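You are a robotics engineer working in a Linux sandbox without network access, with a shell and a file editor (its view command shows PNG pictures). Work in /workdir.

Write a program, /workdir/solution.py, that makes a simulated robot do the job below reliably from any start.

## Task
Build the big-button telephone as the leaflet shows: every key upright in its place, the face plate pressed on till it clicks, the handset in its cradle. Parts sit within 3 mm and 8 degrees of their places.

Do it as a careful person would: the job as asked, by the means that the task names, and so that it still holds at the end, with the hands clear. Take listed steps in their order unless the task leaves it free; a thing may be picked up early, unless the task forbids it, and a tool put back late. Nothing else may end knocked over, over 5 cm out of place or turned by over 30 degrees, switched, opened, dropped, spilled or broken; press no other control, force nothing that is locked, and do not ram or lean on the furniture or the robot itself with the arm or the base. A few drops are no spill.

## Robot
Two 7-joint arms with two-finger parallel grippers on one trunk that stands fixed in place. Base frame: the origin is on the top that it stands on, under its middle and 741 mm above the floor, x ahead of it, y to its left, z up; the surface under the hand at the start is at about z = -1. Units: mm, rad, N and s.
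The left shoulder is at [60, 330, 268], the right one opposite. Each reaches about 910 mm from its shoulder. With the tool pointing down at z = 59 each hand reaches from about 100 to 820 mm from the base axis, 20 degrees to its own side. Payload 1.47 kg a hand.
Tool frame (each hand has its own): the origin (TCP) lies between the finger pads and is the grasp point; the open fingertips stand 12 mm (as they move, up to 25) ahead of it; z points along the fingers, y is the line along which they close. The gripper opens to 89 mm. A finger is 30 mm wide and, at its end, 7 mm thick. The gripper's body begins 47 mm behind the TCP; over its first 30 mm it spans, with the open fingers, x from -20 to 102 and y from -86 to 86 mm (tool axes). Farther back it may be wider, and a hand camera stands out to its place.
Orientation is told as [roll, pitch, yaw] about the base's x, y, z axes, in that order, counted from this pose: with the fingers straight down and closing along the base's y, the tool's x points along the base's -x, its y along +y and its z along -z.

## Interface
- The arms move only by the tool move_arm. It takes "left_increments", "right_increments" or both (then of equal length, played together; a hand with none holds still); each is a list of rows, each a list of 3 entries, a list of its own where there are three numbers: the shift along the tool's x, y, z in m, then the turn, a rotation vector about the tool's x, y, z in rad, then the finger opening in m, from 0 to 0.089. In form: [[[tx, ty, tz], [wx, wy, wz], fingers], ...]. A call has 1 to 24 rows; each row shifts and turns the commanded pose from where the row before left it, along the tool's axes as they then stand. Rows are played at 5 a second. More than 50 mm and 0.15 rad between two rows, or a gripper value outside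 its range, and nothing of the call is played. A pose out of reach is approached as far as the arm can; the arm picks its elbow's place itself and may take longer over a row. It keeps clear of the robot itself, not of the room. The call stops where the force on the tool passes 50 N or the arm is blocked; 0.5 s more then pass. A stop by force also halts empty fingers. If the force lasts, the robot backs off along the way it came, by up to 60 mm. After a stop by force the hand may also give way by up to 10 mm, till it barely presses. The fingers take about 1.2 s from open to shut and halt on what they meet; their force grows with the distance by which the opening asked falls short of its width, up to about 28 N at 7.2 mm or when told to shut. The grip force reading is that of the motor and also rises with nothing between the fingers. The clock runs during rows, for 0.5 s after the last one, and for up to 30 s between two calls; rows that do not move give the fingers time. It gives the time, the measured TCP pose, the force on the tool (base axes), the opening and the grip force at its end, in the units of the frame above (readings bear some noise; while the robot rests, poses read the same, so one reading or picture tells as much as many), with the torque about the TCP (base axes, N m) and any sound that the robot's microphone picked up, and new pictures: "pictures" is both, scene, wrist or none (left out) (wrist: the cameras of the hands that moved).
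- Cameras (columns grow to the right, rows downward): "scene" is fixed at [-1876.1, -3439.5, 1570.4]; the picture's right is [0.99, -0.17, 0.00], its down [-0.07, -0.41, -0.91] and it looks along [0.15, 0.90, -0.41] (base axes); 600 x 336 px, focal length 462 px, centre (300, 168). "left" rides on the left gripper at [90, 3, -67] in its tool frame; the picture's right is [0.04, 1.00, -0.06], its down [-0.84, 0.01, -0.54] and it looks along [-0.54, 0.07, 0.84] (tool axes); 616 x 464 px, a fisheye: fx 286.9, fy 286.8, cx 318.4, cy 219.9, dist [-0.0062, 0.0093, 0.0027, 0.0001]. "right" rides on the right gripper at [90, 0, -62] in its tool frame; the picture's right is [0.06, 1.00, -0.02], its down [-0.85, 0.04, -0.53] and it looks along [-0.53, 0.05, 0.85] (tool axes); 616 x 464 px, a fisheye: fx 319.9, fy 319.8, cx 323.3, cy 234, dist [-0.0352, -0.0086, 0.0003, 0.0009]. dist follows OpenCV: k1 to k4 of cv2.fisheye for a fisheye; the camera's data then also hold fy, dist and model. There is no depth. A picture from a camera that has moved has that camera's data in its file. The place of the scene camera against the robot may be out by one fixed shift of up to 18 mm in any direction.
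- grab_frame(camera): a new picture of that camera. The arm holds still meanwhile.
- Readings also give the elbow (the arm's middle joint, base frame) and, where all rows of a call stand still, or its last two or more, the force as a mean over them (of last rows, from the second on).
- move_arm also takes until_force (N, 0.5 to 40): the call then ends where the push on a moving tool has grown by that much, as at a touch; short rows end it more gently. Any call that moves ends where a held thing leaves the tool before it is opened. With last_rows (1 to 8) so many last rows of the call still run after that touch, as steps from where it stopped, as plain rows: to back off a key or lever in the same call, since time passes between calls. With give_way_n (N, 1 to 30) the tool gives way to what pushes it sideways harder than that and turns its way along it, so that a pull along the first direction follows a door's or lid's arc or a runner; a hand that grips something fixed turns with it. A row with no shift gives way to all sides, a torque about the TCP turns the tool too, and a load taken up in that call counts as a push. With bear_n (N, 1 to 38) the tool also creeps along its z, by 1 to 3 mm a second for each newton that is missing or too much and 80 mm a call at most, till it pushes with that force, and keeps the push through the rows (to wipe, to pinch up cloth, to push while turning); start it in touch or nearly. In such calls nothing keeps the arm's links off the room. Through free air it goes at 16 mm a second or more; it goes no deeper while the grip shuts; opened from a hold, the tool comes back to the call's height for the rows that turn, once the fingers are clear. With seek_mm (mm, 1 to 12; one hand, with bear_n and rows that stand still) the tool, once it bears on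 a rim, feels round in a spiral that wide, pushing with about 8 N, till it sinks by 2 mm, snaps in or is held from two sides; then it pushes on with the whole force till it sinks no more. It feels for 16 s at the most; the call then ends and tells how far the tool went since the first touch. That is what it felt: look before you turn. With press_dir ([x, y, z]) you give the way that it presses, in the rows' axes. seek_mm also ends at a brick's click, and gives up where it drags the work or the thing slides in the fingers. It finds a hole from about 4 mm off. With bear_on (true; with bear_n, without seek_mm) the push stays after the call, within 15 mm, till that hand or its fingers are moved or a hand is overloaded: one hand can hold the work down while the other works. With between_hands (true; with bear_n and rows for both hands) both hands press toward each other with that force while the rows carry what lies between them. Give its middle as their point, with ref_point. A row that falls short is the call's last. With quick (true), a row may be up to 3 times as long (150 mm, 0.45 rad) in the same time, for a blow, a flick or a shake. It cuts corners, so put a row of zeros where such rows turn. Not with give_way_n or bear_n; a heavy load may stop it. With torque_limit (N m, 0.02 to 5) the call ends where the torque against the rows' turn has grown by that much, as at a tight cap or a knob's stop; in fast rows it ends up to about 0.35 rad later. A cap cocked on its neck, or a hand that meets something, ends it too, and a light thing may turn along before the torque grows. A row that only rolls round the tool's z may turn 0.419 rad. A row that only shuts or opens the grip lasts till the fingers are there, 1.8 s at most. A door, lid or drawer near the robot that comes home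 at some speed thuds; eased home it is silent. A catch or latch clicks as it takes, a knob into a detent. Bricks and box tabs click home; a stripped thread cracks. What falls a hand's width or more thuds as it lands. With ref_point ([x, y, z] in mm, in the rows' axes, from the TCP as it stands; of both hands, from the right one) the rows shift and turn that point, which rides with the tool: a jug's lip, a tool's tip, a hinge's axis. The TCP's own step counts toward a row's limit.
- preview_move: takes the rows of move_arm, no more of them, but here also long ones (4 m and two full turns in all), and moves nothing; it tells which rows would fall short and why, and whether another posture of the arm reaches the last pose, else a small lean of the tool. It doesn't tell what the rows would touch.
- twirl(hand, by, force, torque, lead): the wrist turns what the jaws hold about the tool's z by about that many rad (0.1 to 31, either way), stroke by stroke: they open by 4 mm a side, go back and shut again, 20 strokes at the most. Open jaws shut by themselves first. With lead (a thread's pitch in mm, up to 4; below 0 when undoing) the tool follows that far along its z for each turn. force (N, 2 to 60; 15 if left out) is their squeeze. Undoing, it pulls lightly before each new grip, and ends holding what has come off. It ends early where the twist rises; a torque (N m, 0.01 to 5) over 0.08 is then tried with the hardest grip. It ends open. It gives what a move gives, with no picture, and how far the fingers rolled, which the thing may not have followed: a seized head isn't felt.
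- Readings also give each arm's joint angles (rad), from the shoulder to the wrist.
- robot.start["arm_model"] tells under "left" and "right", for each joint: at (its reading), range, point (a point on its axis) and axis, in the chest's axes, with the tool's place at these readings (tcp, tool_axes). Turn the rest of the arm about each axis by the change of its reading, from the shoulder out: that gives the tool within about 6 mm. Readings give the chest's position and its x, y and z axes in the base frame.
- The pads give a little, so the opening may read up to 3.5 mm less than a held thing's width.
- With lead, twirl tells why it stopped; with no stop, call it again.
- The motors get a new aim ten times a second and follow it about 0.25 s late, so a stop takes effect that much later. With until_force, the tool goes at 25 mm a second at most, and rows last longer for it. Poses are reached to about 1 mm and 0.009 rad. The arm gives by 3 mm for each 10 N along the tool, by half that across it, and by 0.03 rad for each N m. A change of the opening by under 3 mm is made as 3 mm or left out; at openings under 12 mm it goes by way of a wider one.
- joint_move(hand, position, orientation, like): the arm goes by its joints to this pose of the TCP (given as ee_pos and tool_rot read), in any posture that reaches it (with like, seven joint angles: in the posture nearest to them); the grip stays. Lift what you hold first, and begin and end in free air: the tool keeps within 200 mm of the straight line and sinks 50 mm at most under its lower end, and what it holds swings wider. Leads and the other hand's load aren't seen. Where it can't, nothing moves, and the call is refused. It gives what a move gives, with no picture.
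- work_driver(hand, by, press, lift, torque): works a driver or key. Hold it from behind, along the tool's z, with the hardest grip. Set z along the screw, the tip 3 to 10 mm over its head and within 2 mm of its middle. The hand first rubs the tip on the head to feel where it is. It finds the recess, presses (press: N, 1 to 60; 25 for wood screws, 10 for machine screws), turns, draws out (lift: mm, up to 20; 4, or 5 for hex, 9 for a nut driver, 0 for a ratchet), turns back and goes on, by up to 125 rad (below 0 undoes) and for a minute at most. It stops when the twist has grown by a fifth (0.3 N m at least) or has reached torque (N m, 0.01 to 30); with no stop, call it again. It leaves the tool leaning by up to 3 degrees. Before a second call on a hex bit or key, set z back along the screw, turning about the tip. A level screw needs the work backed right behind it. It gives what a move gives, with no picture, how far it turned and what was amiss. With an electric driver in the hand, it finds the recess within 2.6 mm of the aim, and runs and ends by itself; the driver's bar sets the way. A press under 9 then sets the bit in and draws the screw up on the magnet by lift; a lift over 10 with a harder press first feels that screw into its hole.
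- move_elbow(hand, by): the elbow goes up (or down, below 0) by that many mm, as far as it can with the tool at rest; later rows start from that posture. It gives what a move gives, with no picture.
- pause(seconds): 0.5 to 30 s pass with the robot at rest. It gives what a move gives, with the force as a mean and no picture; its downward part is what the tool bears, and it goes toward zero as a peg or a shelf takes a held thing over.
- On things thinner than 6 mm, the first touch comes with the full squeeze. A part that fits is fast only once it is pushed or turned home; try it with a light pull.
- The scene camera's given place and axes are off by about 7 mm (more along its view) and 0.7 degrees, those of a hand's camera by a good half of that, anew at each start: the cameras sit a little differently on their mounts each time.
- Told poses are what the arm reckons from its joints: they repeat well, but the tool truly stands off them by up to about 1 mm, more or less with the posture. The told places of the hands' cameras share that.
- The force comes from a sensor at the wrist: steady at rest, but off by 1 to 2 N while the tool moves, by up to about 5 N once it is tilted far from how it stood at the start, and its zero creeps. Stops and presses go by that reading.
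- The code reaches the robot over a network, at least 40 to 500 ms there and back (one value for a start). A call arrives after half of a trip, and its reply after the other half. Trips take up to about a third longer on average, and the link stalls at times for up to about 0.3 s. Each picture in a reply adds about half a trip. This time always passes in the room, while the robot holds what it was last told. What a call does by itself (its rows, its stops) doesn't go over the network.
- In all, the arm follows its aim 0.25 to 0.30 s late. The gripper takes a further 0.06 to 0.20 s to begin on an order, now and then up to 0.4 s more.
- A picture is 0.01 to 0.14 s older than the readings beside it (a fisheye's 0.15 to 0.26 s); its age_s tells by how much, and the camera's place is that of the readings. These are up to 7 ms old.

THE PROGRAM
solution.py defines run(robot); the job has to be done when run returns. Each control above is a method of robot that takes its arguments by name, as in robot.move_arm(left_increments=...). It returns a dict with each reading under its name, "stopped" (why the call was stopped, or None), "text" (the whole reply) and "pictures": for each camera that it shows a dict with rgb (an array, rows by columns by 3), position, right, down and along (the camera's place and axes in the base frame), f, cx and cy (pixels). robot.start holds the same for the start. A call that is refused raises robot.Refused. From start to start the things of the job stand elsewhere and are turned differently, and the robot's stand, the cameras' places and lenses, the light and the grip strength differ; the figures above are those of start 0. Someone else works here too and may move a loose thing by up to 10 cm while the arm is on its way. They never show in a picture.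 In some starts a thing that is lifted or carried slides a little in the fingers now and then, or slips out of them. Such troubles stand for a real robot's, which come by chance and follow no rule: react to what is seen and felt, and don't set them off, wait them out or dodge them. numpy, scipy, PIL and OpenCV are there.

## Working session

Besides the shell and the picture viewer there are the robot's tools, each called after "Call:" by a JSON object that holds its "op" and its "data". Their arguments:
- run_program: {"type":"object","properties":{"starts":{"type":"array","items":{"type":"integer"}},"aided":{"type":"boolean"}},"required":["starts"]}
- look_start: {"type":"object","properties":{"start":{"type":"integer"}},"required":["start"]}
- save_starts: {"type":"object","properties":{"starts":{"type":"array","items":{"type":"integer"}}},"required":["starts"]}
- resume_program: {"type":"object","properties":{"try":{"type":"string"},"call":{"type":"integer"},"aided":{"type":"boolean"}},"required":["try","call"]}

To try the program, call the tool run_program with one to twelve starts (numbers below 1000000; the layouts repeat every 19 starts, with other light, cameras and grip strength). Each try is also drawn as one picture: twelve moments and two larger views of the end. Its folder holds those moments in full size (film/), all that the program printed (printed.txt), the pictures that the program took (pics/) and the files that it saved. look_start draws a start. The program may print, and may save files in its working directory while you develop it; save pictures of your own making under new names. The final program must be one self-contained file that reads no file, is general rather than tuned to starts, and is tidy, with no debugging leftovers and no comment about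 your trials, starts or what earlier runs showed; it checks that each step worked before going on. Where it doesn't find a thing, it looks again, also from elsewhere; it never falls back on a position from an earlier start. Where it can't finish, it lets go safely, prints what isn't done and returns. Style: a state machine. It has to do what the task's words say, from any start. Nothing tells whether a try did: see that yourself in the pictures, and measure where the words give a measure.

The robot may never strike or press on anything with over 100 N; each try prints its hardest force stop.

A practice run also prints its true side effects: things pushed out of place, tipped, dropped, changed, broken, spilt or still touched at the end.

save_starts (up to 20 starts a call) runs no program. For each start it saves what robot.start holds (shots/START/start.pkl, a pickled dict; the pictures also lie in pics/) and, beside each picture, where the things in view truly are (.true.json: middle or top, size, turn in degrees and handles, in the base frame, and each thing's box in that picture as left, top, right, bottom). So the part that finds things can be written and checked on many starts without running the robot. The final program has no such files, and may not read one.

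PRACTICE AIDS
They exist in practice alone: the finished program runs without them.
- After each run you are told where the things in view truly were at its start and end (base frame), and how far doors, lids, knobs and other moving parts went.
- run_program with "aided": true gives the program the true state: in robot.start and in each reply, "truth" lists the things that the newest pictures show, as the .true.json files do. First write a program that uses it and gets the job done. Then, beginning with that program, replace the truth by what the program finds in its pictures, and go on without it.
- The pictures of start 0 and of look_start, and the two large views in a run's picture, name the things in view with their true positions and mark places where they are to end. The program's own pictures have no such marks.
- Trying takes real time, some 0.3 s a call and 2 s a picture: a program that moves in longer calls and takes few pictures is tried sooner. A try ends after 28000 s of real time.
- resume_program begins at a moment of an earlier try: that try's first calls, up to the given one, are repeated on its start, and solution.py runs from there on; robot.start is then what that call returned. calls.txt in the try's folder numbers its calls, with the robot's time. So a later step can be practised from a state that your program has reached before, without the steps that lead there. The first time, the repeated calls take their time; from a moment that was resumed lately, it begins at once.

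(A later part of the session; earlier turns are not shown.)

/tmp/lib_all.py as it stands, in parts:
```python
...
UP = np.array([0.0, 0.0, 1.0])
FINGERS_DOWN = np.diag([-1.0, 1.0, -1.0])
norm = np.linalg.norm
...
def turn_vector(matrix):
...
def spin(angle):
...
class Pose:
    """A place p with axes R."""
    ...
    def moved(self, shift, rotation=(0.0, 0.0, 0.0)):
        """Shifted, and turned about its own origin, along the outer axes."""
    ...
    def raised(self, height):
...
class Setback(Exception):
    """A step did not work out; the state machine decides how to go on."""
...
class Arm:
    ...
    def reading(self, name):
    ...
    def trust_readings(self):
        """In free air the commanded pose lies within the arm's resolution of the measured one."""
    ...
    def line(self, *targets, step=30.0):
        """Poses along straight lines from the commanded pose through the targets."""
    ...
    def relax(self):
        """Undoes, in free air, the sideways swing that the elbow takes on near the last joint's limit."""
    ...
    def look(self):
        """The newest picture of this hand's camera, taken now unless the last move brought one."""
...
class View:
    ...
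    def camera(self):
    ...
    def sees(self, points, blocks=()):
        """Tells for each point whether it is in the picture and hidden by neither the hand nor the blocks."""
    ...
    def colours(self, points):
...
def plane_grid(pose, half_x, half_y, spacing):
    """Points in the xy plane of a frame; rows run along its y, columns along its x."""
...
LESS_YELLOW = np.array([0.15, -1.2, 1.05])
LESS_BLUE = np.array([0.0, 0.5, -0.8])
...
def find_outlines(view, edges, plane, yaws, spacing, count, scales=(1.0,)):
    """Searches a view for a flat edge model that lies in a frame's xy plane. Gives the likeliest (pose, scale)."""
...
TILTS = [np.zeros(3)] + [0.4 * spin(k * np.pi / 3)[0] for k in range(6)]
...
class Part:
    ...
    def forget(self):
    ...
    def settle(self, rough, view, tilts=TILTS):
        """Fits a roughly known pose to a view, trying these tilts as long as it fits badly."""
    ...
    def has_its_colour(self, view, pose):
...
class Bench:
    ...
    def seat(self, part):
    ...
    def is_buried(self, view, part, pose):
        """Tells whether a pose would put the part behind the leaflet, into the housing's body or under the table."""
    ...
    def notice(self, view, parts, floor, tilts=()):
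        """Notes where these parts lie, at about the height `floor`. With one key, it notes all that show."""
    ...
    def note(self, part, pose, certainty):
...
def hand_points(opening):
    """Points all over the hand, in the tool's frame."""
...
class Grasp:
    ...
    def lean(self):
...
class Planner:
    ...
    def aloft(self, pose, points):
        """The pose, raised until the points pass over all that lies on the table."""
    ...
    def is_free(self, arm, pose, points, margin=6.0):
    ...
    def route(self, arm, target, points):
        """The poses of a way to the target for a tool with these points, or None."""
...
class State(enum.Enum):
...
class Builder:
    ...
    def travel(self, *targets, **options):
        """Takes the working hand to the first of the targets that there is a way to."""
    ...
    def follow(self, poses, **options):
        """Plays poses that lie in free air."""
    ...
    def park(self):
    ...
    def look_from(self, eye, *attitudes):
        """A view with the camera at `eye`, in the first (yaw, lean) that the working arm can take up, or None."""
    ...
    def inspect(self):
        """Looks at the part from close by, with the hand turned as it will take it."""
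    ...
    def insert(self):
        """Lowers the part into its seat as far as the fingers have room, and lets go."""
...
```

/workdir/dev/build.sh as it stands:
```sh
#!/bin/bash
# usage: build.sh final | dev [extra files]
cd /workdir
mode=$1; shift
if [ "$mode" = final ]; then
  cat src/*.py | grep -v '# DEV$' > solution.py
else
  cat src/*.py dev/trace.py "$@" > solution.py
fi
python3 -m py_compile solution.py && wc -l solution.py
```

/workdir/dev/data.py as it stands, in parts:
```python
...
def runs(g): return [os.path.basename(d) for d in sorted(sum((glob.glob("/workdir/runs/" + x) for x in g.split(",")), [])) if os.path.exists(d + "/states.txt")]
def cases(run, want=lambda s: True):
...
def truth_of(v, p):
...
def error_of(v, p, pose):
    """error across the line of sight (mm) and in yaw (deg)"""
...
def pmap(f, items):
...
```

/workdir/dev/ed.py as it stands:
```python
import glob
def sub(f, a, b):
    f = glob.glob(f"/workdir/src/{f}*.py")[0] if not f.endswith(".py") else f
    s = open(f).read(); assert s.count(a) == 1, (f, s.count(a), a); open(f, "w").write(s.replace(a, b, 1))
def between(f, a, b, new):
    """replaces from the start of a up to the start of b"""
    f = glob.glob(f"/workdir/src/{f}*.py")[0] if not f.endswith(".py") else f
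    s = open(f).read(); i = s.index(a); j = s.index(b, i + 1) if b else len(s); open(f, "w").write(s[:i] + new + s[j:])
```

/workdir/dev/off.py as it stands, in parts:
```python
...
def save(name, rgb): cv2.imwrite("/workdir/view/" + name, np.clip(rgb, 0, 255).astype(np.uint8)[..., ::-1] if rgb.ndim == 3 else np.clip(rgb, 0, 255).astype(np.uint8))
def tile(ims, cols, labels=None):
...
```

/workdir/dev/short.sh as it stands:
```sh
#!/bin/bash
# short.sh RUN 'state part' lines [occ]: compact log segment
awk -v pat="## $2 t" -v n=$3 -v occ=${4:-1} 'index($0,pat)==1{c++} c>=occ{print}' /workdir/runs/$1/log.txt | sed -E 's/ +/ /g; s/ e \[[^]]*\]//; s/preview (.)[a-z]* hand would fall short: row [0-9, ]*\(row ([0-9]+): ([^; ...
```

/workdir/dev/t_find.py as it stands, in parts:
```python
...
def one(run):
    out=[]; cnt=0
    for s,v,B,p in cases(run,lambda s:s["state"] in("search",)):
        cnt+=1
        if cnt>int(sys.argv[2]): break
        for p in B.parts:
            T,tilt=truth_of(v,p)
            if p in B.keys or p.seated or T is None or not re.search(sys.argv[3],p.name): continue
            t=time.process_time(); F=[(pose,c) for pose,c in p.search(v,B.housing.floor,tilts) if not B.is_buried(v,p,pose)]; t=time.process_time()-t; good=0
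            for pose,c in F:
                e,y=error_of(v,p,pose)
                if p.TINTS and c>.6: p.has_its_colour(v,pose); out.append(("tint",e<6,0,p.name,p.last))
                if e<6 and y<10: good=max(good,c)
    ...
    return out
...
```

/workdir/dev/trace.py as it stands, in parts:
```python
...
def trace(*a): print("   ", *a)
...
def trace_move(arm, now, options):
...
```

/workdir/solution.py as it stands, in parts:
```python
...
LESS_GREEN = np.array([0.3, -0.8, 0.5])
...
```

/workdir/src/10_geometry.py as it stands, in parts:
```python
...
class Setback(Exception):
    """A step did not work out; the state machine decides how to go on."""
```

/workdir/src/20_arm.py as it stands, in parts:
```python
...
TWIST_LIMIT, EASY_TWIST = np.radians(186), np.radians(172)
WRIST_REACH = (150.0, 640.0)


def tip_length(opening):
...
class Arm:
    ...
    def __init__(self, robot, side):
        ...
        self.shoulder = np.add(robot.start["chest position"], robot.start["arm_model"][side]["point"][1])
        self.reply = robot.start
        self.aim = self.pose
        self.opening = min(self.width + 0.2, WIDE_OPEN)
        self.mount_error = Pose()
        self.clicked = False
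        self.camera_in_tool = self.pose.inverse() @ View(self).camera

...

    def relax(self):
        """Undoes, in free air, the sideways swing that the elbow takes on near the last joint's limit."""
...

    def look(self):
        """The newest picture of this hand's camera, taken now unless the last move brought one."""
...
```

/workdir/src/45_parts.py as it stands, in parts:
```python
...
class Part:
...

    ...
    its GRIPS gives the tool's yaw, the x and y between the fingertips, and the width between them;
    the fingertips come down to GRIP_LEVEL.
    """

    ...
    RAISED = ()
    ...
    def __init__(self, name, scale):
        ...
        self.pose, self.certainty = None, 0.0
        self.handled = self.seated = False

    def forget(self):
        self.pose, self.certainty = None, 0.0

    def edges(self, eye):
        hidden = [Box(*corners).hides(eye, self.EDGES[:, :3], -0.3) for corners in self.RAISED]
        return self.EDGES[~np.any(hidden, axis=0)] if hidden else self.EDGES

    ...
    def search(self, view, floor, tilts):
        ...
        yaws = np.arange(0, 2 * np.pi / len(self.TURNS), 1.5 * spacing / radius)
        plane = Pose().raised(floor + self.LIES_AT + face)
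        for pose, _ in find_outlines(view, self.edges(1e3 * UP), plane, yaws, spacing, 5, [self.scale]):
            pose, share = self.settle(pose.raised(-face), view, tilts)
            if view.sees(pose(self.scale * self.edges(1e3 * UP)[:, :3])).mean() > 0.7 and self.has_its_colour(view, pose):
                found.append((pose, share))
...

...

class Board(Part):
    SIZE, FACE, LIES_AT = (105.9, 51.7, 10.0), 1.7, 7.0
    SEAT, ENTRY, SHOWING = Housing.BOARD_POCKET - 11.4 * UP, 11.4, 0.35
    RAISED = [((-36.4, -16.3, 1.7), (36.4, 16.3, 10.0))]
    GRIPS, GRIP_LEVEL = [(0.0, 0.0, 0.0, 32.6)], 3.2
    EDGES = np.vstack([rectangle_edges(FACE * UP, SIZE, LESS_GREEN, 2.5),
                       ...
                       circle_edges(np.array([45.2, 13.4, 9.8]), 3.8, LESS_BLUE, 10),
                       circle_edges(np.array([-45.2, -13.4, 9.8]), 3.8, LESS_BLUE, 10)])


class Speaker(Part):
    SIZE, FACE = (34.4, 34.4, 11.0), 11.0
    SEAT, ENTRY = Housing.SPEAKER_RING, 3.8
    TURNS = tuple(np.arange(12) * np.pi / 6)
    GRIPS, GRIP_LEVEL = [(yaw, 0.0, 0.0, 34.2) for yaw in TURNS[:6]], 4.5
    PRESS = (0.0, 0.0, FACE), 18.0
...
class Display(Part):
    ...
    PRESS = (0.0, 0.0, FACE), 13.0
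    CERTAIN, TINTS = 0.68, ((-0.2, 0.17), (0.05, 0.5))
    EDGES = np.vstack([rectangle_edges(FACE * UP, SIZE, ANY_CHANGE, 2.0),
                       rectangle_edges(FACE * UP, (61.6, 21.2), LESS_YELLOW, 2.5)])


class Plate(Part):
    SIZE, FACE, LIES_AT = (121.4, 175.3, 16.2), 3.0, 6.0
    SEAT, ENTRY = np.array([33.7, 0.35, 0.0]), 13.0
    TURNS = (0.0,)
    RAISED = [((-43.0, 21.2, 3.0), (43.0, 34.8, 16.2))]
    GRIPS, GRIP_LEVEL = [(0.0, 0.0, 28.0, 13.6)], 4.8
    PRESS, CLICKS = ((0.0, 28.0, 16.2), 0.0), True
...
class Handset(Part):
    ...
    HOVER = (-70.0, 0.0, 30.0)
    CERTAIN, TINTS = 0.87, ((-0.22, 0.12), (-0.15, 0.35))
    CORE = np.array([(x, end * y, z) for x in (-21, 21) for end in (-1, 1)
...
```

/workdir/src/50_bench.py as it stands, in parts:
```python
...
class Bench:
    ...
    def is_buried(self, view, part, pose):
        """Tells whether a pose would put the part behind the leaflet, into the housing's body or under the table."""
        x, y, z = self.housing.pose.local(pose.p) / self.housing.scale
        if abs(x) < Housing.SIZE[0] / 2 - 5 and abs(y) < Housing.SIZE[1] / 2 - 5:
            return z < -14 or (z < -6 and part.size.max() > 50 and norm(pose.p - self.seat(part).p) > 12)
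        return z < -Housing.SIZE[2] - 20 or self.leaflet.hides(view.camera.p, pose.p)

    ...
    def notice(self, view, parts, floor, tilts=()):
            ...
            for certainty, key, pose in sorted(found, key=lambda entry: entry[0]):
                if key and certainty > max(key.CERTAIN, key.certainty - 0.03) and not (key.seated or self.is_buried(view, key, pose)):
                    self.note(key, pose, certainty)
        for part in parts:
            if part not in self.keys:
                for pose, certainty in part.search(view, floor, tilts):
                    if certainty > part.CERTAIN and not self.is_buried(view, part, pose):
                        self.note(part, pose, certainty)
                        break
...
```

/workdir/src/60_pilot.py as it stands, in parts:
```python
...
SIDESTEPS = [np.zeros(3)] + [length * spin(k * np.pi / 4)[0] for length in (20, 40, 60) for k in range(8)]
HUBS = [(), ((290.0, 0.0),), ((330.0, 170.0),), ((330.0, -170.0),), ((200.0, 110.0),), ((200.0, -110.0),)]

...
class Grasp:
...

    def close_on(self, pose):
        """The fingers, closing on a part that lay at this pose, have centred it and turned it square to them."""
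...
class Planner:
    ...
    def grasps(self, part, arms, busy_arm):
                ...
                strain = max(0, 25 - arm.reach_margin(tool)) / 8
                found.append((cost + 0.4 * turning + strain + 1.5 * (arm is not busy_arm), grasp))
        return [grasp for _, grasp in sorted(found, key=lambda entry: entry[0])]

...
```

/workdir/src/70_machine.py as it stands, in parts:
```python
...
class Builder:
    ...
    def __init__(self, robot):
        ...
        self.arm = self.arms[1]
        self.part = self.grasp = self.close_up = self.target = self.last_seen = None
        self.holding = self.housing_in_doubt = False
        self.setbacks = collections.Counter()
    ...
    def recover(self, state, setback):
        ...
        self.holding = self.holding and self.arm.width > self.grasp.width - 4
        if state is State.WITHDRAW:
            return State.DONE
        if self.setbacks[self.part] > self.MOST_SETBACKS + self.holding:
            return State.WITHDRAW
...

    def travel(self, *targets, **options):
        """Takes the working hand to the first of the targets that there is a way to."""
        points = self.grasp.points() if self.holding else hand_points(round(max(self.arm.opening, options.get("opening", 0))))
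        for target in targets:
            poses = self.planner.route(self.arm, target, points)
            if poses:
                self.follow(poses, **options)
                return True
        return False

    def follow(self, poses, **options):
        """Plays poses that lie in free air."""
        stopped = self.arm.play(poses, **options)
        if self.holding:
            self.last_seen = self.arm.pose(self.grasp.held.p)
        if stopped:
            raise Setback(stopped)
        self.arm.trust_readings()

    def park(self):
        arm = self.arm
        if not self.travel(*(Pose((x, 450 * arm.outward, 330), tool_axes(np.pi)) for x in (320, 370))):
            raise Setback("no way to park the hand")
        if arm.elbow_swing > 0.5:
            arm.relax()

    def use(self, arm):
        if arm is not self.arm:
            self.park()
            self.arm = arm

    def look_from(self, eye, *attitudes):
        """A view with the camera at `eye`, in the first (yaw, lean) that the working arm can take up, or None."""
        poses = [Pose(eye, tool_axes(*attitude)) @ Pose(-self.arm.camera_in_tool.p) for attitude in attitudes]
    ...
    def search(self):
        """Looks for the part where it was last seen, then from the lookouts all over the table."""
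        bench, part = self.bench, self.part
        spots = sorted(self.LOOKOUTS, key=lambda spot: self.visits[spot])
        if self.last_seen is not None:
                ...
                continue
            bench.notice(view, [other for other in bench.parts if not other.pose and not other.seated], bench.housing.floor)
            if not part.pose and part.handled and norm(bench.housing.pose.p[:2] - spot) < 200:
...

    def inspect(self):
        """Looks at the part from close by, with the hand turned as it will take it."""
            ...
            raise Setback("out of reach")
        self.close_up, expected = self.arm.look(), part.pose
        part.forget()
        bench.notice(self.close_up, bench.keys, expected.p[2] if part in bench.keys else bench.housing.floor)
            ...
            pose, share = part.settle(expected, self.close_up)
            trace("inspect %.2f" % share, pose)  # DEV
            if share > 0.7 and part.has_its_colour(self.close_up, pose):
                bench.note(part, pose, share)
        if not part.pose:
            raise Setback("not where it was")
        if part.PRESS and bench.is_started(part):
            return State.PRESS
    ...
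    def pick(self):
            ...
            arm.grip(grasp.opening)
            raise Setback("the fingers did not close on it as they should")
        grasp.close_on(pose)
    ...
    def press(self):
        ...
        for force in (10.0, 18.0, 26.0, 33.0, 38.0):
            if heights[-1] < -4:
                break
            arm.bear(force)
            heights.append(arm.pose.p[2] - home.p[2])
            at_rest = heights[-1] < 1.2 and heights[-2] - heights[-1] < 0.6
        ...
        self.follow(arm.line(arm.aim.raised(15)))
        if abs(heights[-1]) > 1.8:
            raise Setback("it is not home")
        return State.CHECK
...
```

```bash
cd /workdir && export OMP_NUM_THREADS=1 OPENBLAS_NUM_THREADS=1; time python3 dev/t_disp.py | grep -v " ly \|any/ly"; python3 dev/t_gal.py '014*' display align 170 6
```

```text
inspect now 84 share [0.86 0.86 0.92 0.97] err [0.73 1.31 2.29] yaw 0.6
inspect any/any 84 share [0.61 0.82 0.89 0.95] err [0.68 1.33 2.31] yaw 1.2
inspect any/both 84 share [0.56 0.63 0.85 0.95] err [0.79 1.81 4.74] yaw 0.8
pick now 69 share [0.87 0.88 0.9  0.91] err [0.55 1.17 1.5 ] yaw 0.8
pick any/any 69 share [0.85 0.85 0.9  0.94] err [0.54 1.16 1.46] yaw 0.8
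pick any/both 69 share [0.62 0.64 0.85 0.88] err [0.87 1.46 1.77] yaw 1.1
align now 66 share [0.49 0.64 0.77 0.82] err [0.63 1.01 1.58] yaw 1.5
align any/any 66 share [0.67 0.72 0.82 0.86] err [0.63 1.   1.6 ] yaw 0.8
align any/both 66 share [0.54 0.71 0.76 0.79] err [0.71 1.39 1.79] yaw 0.8
check now 48 share [0.89 0.93 0.96 0.98] err [0.55 1.41 1.61] yaw 0.7
check any/any 48 share [0.85 0.88 0.94 0.96] err [0.54 1.43 1.61] yaw 0.7
check any/both 48 share [0.88 0.9  0.94 0.96] err [0.51 1.38 1.53] yaw 0.7
real	0m13.997s
user	0m25.648s
sys	0m0.206s
```

View /workdir/view/m.png

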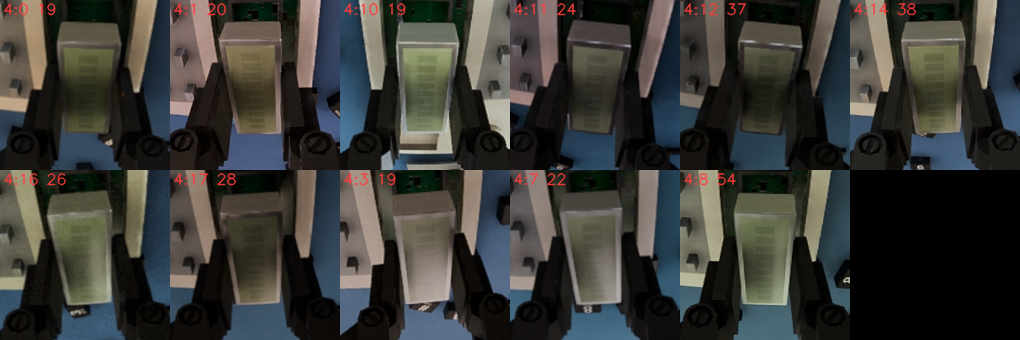

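```bash
cd /workdir && export OMP_NUM_THREADS=1 OPENBLAS_NUM_THREADS=1; cat > /tmp/sym.py <<'E'
import sys; sys.path.insert(0, "/workdir/dev")
from data import *
def one(run):
    out=[]
    for s,v,B,p in cases(run,lambda s:s["name"] in("display","circuit board","handset") and s["state"] in("inspect",)):
        T,tilt=truth_of(v,p)
        if T is None or tilt>3 or norm(T.p-v.camera.p)>260: continue
        P,share=p.settle(T,v,())
        if share<.8: continue
        if p.name=="handset": im=v.colours(plane_grid(P@Pose(p.scale*38*UP,spin(np.pi/2)),100*p.scale,50*p.scale,.5*p.scale))
        elif p.name=="display": im=v.colours(plane_grid(P@Pose(p.scale*p.FACE*UP),40*p.scale,20*p.scale,.2*p.scale))
        else: im=v.colours(plane_grid(P@Pose(p.scale*p.FACE*UP),60*p.scale,30*p.scale,.3*p.scale))
        out.append((p.name,im[::-1]))
    return out
R=pmap(one,runs("012*,013*,014*")); ims=[]
for n in ("display","circuit board","handset"):
    a=np.mean([r[1] for r in R if r[0]==n],0); print(n,sum(r[0]==n for r in R)); ims+= [255*(np.maximum(a,0)/a.max())**.7, 128+4*(a-a[::-1,::-1])]
save("m.png",tile(ims,2))
E
python3 /tmp/sym.py
```

```text
display 41
circuit board 14
handset 10
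```

View /workdir/view/m.png

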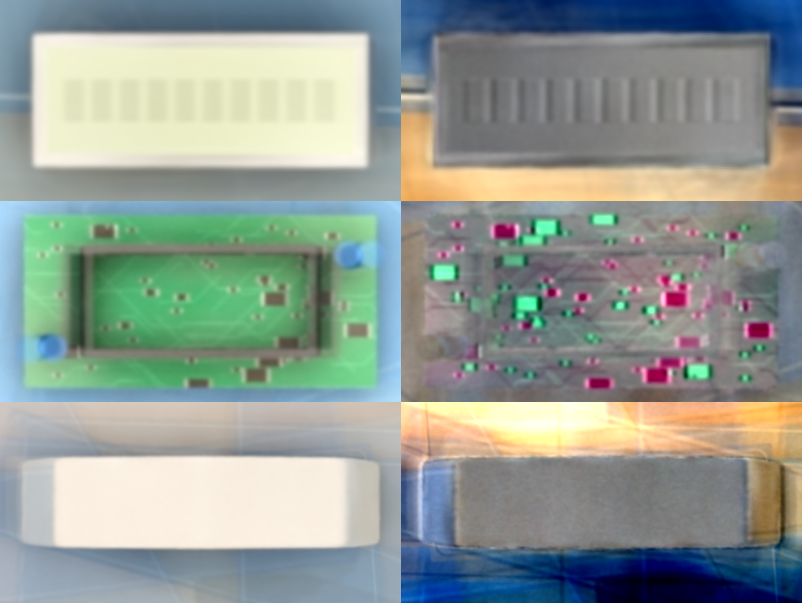

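```bash
cd /workdir && cp -r src /tmp/src_before_016 && cat > /tmp/e.py <<'E'
from ed import *
# ---- geometry
sub("10", '''    """A step did not work out; the state machine decides how to go on."""
''', '''    """A step did not work out; the state machine decides how to go on."""


class Missing(Setback):
    """The part is not where it was thought to be."""
''')
# ---- arm
sub("20", "WRIST_REACH = (150.0, 640.0)\n", "WRIST_REACH = (150.0, 640.0)\nTUCKED_SWIVEL = 2.7\n")
sub("20", "        self.clicked = False\n", "        self.clicked = self.tucked = False\n        self.trail = collections.deque(maxlen=80)\n")
between("20", "    def relax(self):", "    def look(self):", '''    def swivel(self, angle):
        """Takes up, in free air, the posture with the elbow upright and the shoulder's bulge turned by this angle."""
        heading, twist = self.outward * self.heading(self.aim), self.outward * self.twist(self.aim)
        joints = [float(angle - heading), -0.2, -angle, 1.9, 0.0, 1.4, float(twist)]
        with contextlib.suppress(self.robot.Refused):
            self.reply = self.robot.joint_move(hand=self.side, position=self.reading("ee_pos").tolist(),
                                               orientation=self.reading("tool_rot").tolist(), like=joints)
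            trace_move(self, [self.aim], {"swivel": angle})  # DEV
            self.aim, self.tucked = self.pose, angle > 0

''')
# ---- parts
sub("45", '''    the fingertips come down to GRIP_LEVEL.
''', '''    the fingertips come down to GRIP_LEVEL, and DEEPER if they lean. It is measured against the housing
    from HOVER over its seat and let go at RELEASE over it. PRESS gives the spot where it is pushed home
    and the opening of the fingers for that. TINTS bound how much greener than red and than blue it is.
    The share of its edges that has to fit is CERTAIN where it lies loose and SHOWING in its seat.
''')
sub("45", '''        self.handled = self.seated = False

''', '''        self.handled = self.seated = False
        self.least_certainty, self.misses = self.CERTAIN, []
        self.failed_grasps = []

''')
sub("45", '''    def edges(self, eye):
        hidden =''', '''    def is_ruled_out(self, pose):
        """Tells whether the part was twice thought to be there, and was not."""
        return sum(norm((pose.p - miss)[:2]) < 15 for miss in self.misses) >= 2

    def edges(self, eye):
        hidden =''')
between("45", "            if view.sees(pose(self.scale * self.edges(1e3 * UP)[:, :3])).mean() > 0.7 and", "class Board", '''            if view.sees(pose(self.scale * outline[:, :3])).mean() > 0.7:
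                found.append((self.right_way_round(view, pose), share - self.colour_misfit(view, pose)))
        return sorted(found, key=lambda entry: -entry[1])

    def right_way_round(self, view, pose):
        """The pose, turned as the print on the part tells where its edges do not."""
        return pose

    def colour_misfit(self, view, pose):
        """How far the colour of what shows on the part's top is from an even one within its TINTS."""
        top = plane_grid(pose @ Pose(self.size * UP), *0.36 * self.size[:2], 2.5)
        red, green, blue = np.log(np.maximum(view.colours(top)[view.sees(top)], 0) + 10).T
        if not self.TINTS or not len(green):
            return 0.0
        self.last = np.median(green - red), np.median(green - blue), np.std(red - blue), np.std(green)  # DEV
        excesses = [np.std(green) - 0.17]
        for tint, (low, high) in zip((green - red, green - blue), self.TINTS):
            excesses += [low - np.median(tint), np.median(tint) - high, 3 * (np.std(tint) - 0.05)]
        return 3 * max(0.0, *excesses)


''')
sub("45", '''        plane = Pose().raised(floor + self.LIES_AT + face)
        for pose, _ in find_outlines(view, self.edges(1e3 * UP), plane,''', '''        plane, outline = Pose().raised(floor + self.LIES_AT + face), self.edges(1e3 * UP)
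        for pose, _ in find_outlines(view, outline, plane,''')
sub("45", '''    RAISED = [((-36.4, -16.3, 1.7), (36.4, 16.3, 10.0))]
''', '''    TURNS = (0.0,)
    RAISED = [((-36.4, -16.3, 1.7), (36.4, 16.3, 10.0))]
''')
sub("45", '''3.8, LESS_BLUE, 10)])

''', '''3.8, LESS_BLUE, 10)])
    CHIPS = np.array([(-28.8, 21.0, FACE), (47.4, -8.7, FACE), (22.5, 0.6, FACE), (17.1, -22.2, FACE)])

    def right_way_round(self, view, pose):
        return min((pose, pose @ Pose(R=spin(np.pi))),
                   key=lambda turned: view.colours(turned(self.scale * self.CHIPS))[:, 1].sum())

''')
sub("45", "((-0.2, 0.17), (0.05, 0.5))", "((-0.2, 0.17), (0.05, 0.42))")
sub("45", '''(61.6, 21.2), LESS_YELLOW, 2.5)])
''', '''(61.6, 21.2), LESS_YELLOW, 2.5)])

    def edges(self, eye):
        """Close under the hand the shiny frame mirrors the fingers, so that any colour may show on it."""
        return self.EDGES if eye[2] > 130 else self.EDGES * (np.arange(12) < 9)
''')
sub("45", "CERTAIN, TINTS = 0.87,", "CERTAIN, TINTS = 0.9,")
# ---- bench
sub("50", '''        """Tells whether a pose would put the part behind the leaflet, into the housing's body or under the table."""
''', '''        """Tells whether a pose would put the part behind the leaflet, into the housing's body or under the table."""
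''')
sub("50", '''            return z < -14 or (z < -6 and part.size.max() > 50 and norm(pose.p - self.seat(part).p) > 12)
''', '''            fits_in = part.size.max() < 50 or norm(pose.p - self.seat(part).p) < 12
            return not part.handled or z < (-14 if fits_in else -6)
''')
sub("50", '''                if key and certainty > max(key.CERTAIN, key.certainty - 0.03) and not (key.seated or self.is_buried(view, key, pose)):
                    self.note(key, pose, certainty)
''', '''                if key and not key.seated and certainty > max(key.least_certainty, key.certainty - 0.03):
                    if not self.is_buried(view, key, pose):
                        self.note(key, pose, certainty)
''')
sub("50", '''                    if certainty > part.CERTAIN and not self.is_buried(view, part, pose):
''', '''                    if certainty > part.least_certainty and not (self.is_buried(view, part, pose) or part.is_ruled_out(pose)):
''')
# ---- pilot
sub("60", "HUBS = [(), ((290.0, 0.0),),", "OPEN_MIDDLE = (290.0, 0.0)\nHUBS = [(), (OPEN_MIDDLE,),")
sub("60", '''    def close_on(self, pose):''', '''    def likeness(self, other):
        """1 for the same grasp, less for another one with the same hand, and 0 with the other hand."""
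        alike = norm(turn_vector(self.held.R @ other.held.R.T)) < 0.1
        return (self.arm is other.arm) * (1.0 if alike else 0.3)

    def close_on(self, pose):''')
sub("60", '''                found.append((cost + 0.4 * turning + strain + 1.5 * (arm is not busy_arm), grasp))
''', '''                failures = sum(map(grasp.likeness, part.failed_grasps))
                found.append((cost + 0.4 * turning + strain + 4 * failures + 1.5 * (arm is not busy_arm), grasp))
''')
# ---- machine
sub("70", '''        if state is State.WITHDRAW:
            return State.DONE
''', '''        if self.grasp:
            self.part.failed_grasps.append(self.grasp)
        if isinstance(setback, Missing):
            self.part.misses.append(self.last_seen)
            self.part.forget()
        if state is State.WITHDRAW:
            return State.DONE
''')
between("70", "    def travel(self, *targets, **options):", "    def follow(self", '''    def travel(self, *targets, **options):
        """Takes the working hand to the first of the targets that there is a way to. Tells whether there was one."""
        opening = max(self.arm.opening, options.get("opening", 0))
        points = self.grasp.points() if self.holding else hand_points(round(opening))
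        for target in targets:
            poses = self.planner.route(self.arm, target, points)
            if poses:
                self.follow(poses, **options)
                return True
        return bool(targets) and self.back_out(points) and self.travel(*targets, **options)

    def back_out(self, points):
        """If the hand is cornered, takes it back along the way it came, and tells so."""
        arm, way = self.arm, []
        if not arm.trail or self.planner.route(arm, arm.parking, points):
            return False
        while arm.trail and norm(arm.trail[-1].p[:2] - OPEN_MIDDLE) > 80:
            way.append(self.planner.aloft(arm.trail.pop(), points))
        self.follow(arm.line(*(pose for pose in way if self.planner.is_free(arm, pose, points, 2.0))))
        trace("backed out", len(way))  # DEV
        arm.trail.clear()
        return True

''')
sub("70", '''        self.arm.trust_readings()
''', '''        self.arm.trust_readings()
        self.arm.trail.extend(poses)
''')
between("70", "    def park(self):", "    def look_from(self", '''    def park(self):
        if not self.travel(self.arm.parking, self.arm.parking.moved((-40, 0, 0))):
            raise Setback("no way to park the hand")

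    def use(self, arm):
        """Changes hands. The idle arm turns its shoulder's bulge out of the other's way."""
        if arm is not self.arm:
            self.park()
            self.arm.swivel(TUCKED_SWIVEL)
            self.arm = arm
        if arm.tucked:
            arm.swivel(0.0)

''')
sub("20", '''        self.reply = robot.start
''', '''        self.parking = Pose((480.0, 440.0 * self.outward, 330.0), spin(np.pi) @ FINGERS_DOWN)
        self.reply = robot.start
''')
sub("70", '''        self.last_seen = None
        return State.INSPECT if''', '''        self.grasp = self.last_seen = None
        return State.INSPECT if''')
between("70", "            bench.notice(view, [other for other in bench.parts if not other.pose and not other.seated]", "    def inspect(self):", '''            bench.notice(view, [other for other in bench.parts if not (other.pose or other.seated)], housing.floor)
            over_housing = part.handled and norm(housing.pose.p[:2] - spot) < 200
            for level in [housing.floor] + [housing.pose.p[2] + 3] * bool(over_housing):
                if not part.pose:
                    bench.notice(view, [part], level, TILTS)
            if part.pose:
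                return State.INSPECT
        self.setbacks[part] += 2
        part.least_certainty, part.misses = part.least_certainty - 0.06, []
        raise Setback("not found")

''')
sub("70", '''        bench, part = self.bench, self.part
        spots =''', '''        bench, part, housing = self.bench, self.part, self.bench.housing
        spots =''')
sub("70", '''        self.close_up, expected = self.arm.look(), part.pose
''', '''        self.grasp, self.close_up, expected = grasp, self.arm.look(), part.pose
''')
sub("70", '''            trace("inspect %.2f" % share, pose)  # DEV
            if share > 0.7 and part.has_its_colour(self.close_up, pose):
                bench.note(part, pose, share)
        if not part.pose:
            raise Setback("not where it was")
''', '''            share -= part.colour_misfit(self.close_up, pose)
            trace("inspect %.2f" % share, pose)  # DEV
            if share > min(0.7, part.least_certainty):
                bench.note(part, part.right_way_round(self.close_up, pose), share)
        if not part.pose:
            raise Missing("not where it was")
''')
sub("70", '''            raise Setback("the fingers did not close on it as they should")''', '''            raise Missing("the fingers did not close on it as they should")''')
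sub("70", '''        if abs(heights[-1]) > 1.8:
''', '''        if heights[-1] < -4:
            raise Missing("the fingers do not meet it")
        if abs(heights[-1]) > 1.8:
''')
sub("70", '''            self.park()
        view = self.housing_in_doubt''', '''            self.park()
            self.arm.swivel(0.0)
        view = self.housing_in_doubt''')
sub("45", "[(0.0, 0.0, 28.0, 13.6)], 4.8", "[(0.0, 0.0, 28.0, 13.6)], 5.8")
E
PYTHONPATH=dev python3 /tmp/e.py && dev/build.sh dev && grep -n "has_its_colour\|relax\|CERTAIN" src/*.py; grep -n -B3 -A3 "^459\|^458" runs/014_start7/calls.txt | cut -c1-200; dev/short.sh 014_start7 'pick face plate' 14 1 260
```

```text
1792 solution.py
src/45_parts.py:18:    The share of its edges that has to fit is CERTAIN where it lies loose and SHOWING in its seat.
src/45_parts.py:27:    CERTAIN, SHOWING = 0.8, 0.55
src/45_parts.py:34:        self.least_certainty, self.misses = self.CERTAIN, []
src/45_parts.py:165:    CERTAIN, TINTS = 0.68, ((-0.2, 0.17), (0.05, 0.42))
src/45_parts.py:192:    CERTAIN, TINTS = 0.9, ((-0.22, 0.12), (-0.15, 0.35))
src/45_parts.py:263:    ENTRY, CERTAIN = 9.8, 0.86
455-455 687.1 s preview_move
456-456 688.9 s move_arm
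457-457 689.8 s move_arm
458:458 691.4 s move_arm
459:459 692.8 s move_arm
460-460 693.8 s move_arm
461-461 693.8 s preview_move
462-462 696.6 s move_arm
## pick face plate t686.6
 mv r t688.9 n6 [295.3 257.6 60.9] rot [ -0.2 0.1 -83.5] F [ 0.3 -0.4 -0.2] w 29.7 0.1 q [ 0.6 0.9 0.8 1.4 -0.7 1.1 -0.1] 
 view 73 
 free 0.94 (266.4, 254.4, 6.6) yaw -83.5 tilt 0.3
 pick 0.95 (266.3, 254.3, 6.6) yaw -83.4 tilt 0.0 lean 0.00 open 30 
 mv r t689.8 n1 [294.4 257.1 60.9] rot [ -0.2 0.1 -83.5] F [ 0.2 -0.2 -0.2] w 29.7 0.1 q [ 0.6 0.9 0.8 1.4 -0.7 1.1 -0.1] 
 mv r t691.4 n4 [294.5 257.3 35.8] rot [ 0.2 0.1 -83.5] F [ 0.3 -0.2 -0.2] w 29.7 0.1 q [ 0.6 1. 0.8 1.4 -0.7 1. -0.1] {'until_force': 5.0} 
 mv r t692.8 n1 [293.1 257.9 39.1] rot [ 0.3 -0.1 -83.7] F [-2.2 -0.7 4.5] w 13.2 28.5 q [ 0.6 1. 0.8 1.4 -0.7 1.1 -0.1] stopped in row 1 (right hand): the force on the tool passed its limit at 58 N (the readings are from after the stop); the commanded pose is
 mv r t693.8 n2 [294.3 257.2 50.1] rot [ 0.2 0.1 -83.5] F [ 0.6 -0.2 -1.2] w 13.2 28.5 q [ 0.6 0.9 0.8 1.4 -0.7 1.1 -0.1] ['stops so far: 1, the hardest at 58 N']
## align face plate t693.8
 mv r t696.6 n11 [332.2 21.4 73.8] rot [ -0.1 -0.2 -85.3] F [ 0.2 -0.3 -1. ] w 13.2 27.6 q [-0.2 0.4 1.1 2.3 -0.5 0.7 -0.4] ['stops so far: 1, the hardest at 58 N']
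 view 74 
 hold 0.84 d [ 2.39 -0.01 -0.66] deg [0.25 1.22 0.39] 
 refit 0.94 (300.2, 55.0, 20.8) yaw -85.4 tilt 0.0 [-0.21 1.57 0.08] 97
```

```bash
cd /workdir && export OMP_NUM_THREADS=1 OPENBLAS_NUM_THREADS=1; sed -i 's/p.has_its_colour(v,pose)/p.colour_misfit(v,pose)/' dev/t_find.py; cat > dev/t_insp.py <<'E'
import sys; sys.path.insert(0, "/workdir/dev")
from data import *
def one(run):
    out=[]; cnt=collections.Counter(); rng=np.random.default_rng(1)
    for s,v,B,p in cases(run,lambda s:not s["name"].startswith("key") and s["state"] in("inspect",)):
        T,tilt=truth_of(v,p); cnt[p.name]+=1
        if T is None or tilt>3 or norm(T.p-v.camera.p)>280 or cnt[p.name]>3 or not v.sees(T.p[None])[0]: continue
        P,share=p.settle(T.moved(rng.normal(0,2,3),UP*np.pi*(p.name[0]=="c")),v,()); m=p.colour_misfit(v,P); P=p.right_way_round(v,P)
        c=[v.colours(Q(p.scale*p.CHIPS))[:,1].sum() for Q in (P,P@Pose(R=spin(np.pi)))] if p.name[0]=="c" else [1,1]
        out.append((p.name,share,m,*error_of(v,p,P),c[0]/c[1]))
    return out
R=pmap(one,runs(sys.argv[1]))
for n in sorted({r[0] for r in R}):
    a=np.array([r[1:] for r in R if r[0]==n]); print(n,len(a),"min",a.min(0),"med",np.median(a,0),"max",a.max(0))
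E
python3 dev/t_insp.py '012*,013*,014*'; timeout 500 python3 dev/t_find.py '014*' 5 'disp|hand|circ'
```

```text
circuit board 14 min [0.92 0.   0.2  0.01 0.14] med [0.95 0.   0.61 0.25 0.35] max [0.97 0.   1.02 0.55 0.82]
display 24 min [0.87 0.   0.04 0.01 1.  ] med [0.97 0.   0.61 0.2  1.  ] max [1.   0.   1.31 0.64 1.  ]
face plate 9 min [0.92 0.   0.21 0.01 1.  ] med [0.99 0.   0.55 0.26 1.  ] max [1.   0.   1.06 0.69 1.  ]
handset 10 min [0.98 0.   0.03 0.08 1.  ] med [0.99 0.   0.83 0.18 1.  ] max [1.   0.   1.58 0.4  1.  ]
speaker 18 min [0.9  0.   0.14 0.   1.  ] med [1.   0.   0.57 0.   1.  ] max [1.   0.   1.02 0.   1.  ]
circuit board 3 t 0.9 low [0.   0.   0.92] med 0.00 false [0.87 0.39]
display 17 t 0.8 low [0.75 0.84 0.84 0.87 0.9  0.9  0.92 0.94] med 0.94 false [0.66 0.65 0.56 0.45 0.42 0.41 0.41 0.4 ]
  tint True 31 [-0.09  0.09  0.01  0.02] [-0.02  0.17  0.02  0.04] [0.09 0.28 0.03 0.13]
  tint False 4 [-0.07  0.12  0.03  0.06] [-0.05  0.28  0.05  0.1 ] [-0.03  0.42  0.06  0.14]
handset 0 t 0.0 low [] med 0.00 false [0.55 0.53 0.52 0.51 0.5  0.5  0.5  0.5 ]
  tint True 3 [-0.05  0.09  0.01  0.02] [-0.05  0.09  0.01  0.02] [-0.05  0.1   0.01  0.04]
  tint False 2 [-0.05  0.1   0.01  0.03] [-0.05  0.1   0.01  0.04] [-0.05  0.1   0.01  0.04]
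```

```bash
cd /workdir && export OMP_NUM_THREADS=1 OPENBLAS_NUM_THREADS=1; cat > /tmp/b.py <<'E'
import sys; sys.path.insert(0, "/workdir/dev")
from data import *
def one(run):
    out=[]
    for s,v,B,p in cases(run,lambda s:s["name"]=="circuit board" and s["state"] in("inspect",)):
        T,tilt=truth_of(v,p)
        if T is None or tilt>3: continue
        P,share=p.settle(T,v,()); c=[v.colours(Q(p.scale*p.CHIPS)) for Q in (P,P@Pose(R=spin(np.pi)))]
        print(run,(c[0]@(-.5,1,-.5)).round(),(c[1]@(-.5,1,-.5)).round(),c[0][:,1].round(),c[1][:,1].round())
        out.append(v.colours(plane_grid(P@Pose(p.scale*p.FACE*UP),60*p.scale,30*p.scale,.6*p.scale))[::-1]); break
    return out
save("m.png",tile([255*(np.maximum(i,0)/255)**.7 for i in pmap(one,runs("014*"))],4))
E
python3 /tmp/b.py
```

```text
014_start11 [-2. -1. -1. -1.] [34. 26. 30. 26.] [11.  4.  3.  7.] [40. 60. 48. 28.]
014_start12 [-2. -1. -0. -0.] [22. 41. 35. 36.] [ 8. 39. 18.  7.] [43. 53. 45. 44.]
014_start16 [4. 2. 1. 0.] [34. 57. 46. 43.] [14. 62. 34. 12.] [66. 82. 64. 61.]
014_start7 [-1. -3. -2. -2.] [35. 45. 38. 31.] [33. 51. 16. 12.] [53. 99. 80. 86.]
014_start10 [ 1. -1. -1. -1.] [38. 45. 44. 40.] [44. 40. 24.  9.] [ 66. 114.  90.  94.]
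014_start3 [ 1. -1. -1. -1.] [33. 35. 47. 50.] [27. 33. 14.  9.] [56. 65. 70. 74.]
014_start8 [ 6.  2.  0. -0.] [35. 31. 35. 33.] [76. 35. 17. 10.] [ 56. 144.  86. 105.]
```

View /workdir/view/m.png

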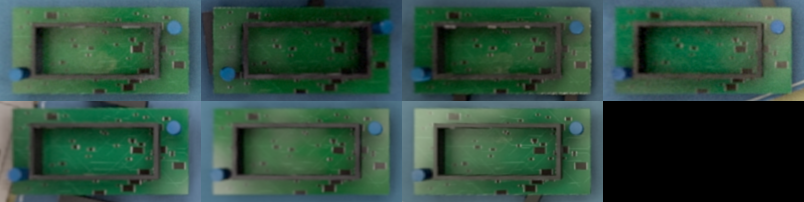

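```bash
cd /workdir && cat > /tmp/e.py <<'E'
from ed import *
sub("45", '''        return min((pose, pose @ Pose(R=spin(np.pi))),
                   key=lambda turned: view.colours(turned(self.scale * self.CHIPS))[:, 1].sum())
''', '''        return max((pose, pose @ Pose(R=spin(np.pi))),
                   key=lambda turned: np.sum(view.colours(turned(self.scale * self.CHIPS)) @ LESS_GREEN))
''')
E
PYTHONPATH=dev python3 /tmp/e.py && dev/build.sh dev && python3 -m pyflakes solution.py 2>/dev/null | head
```

```text
1792 solution.py
```

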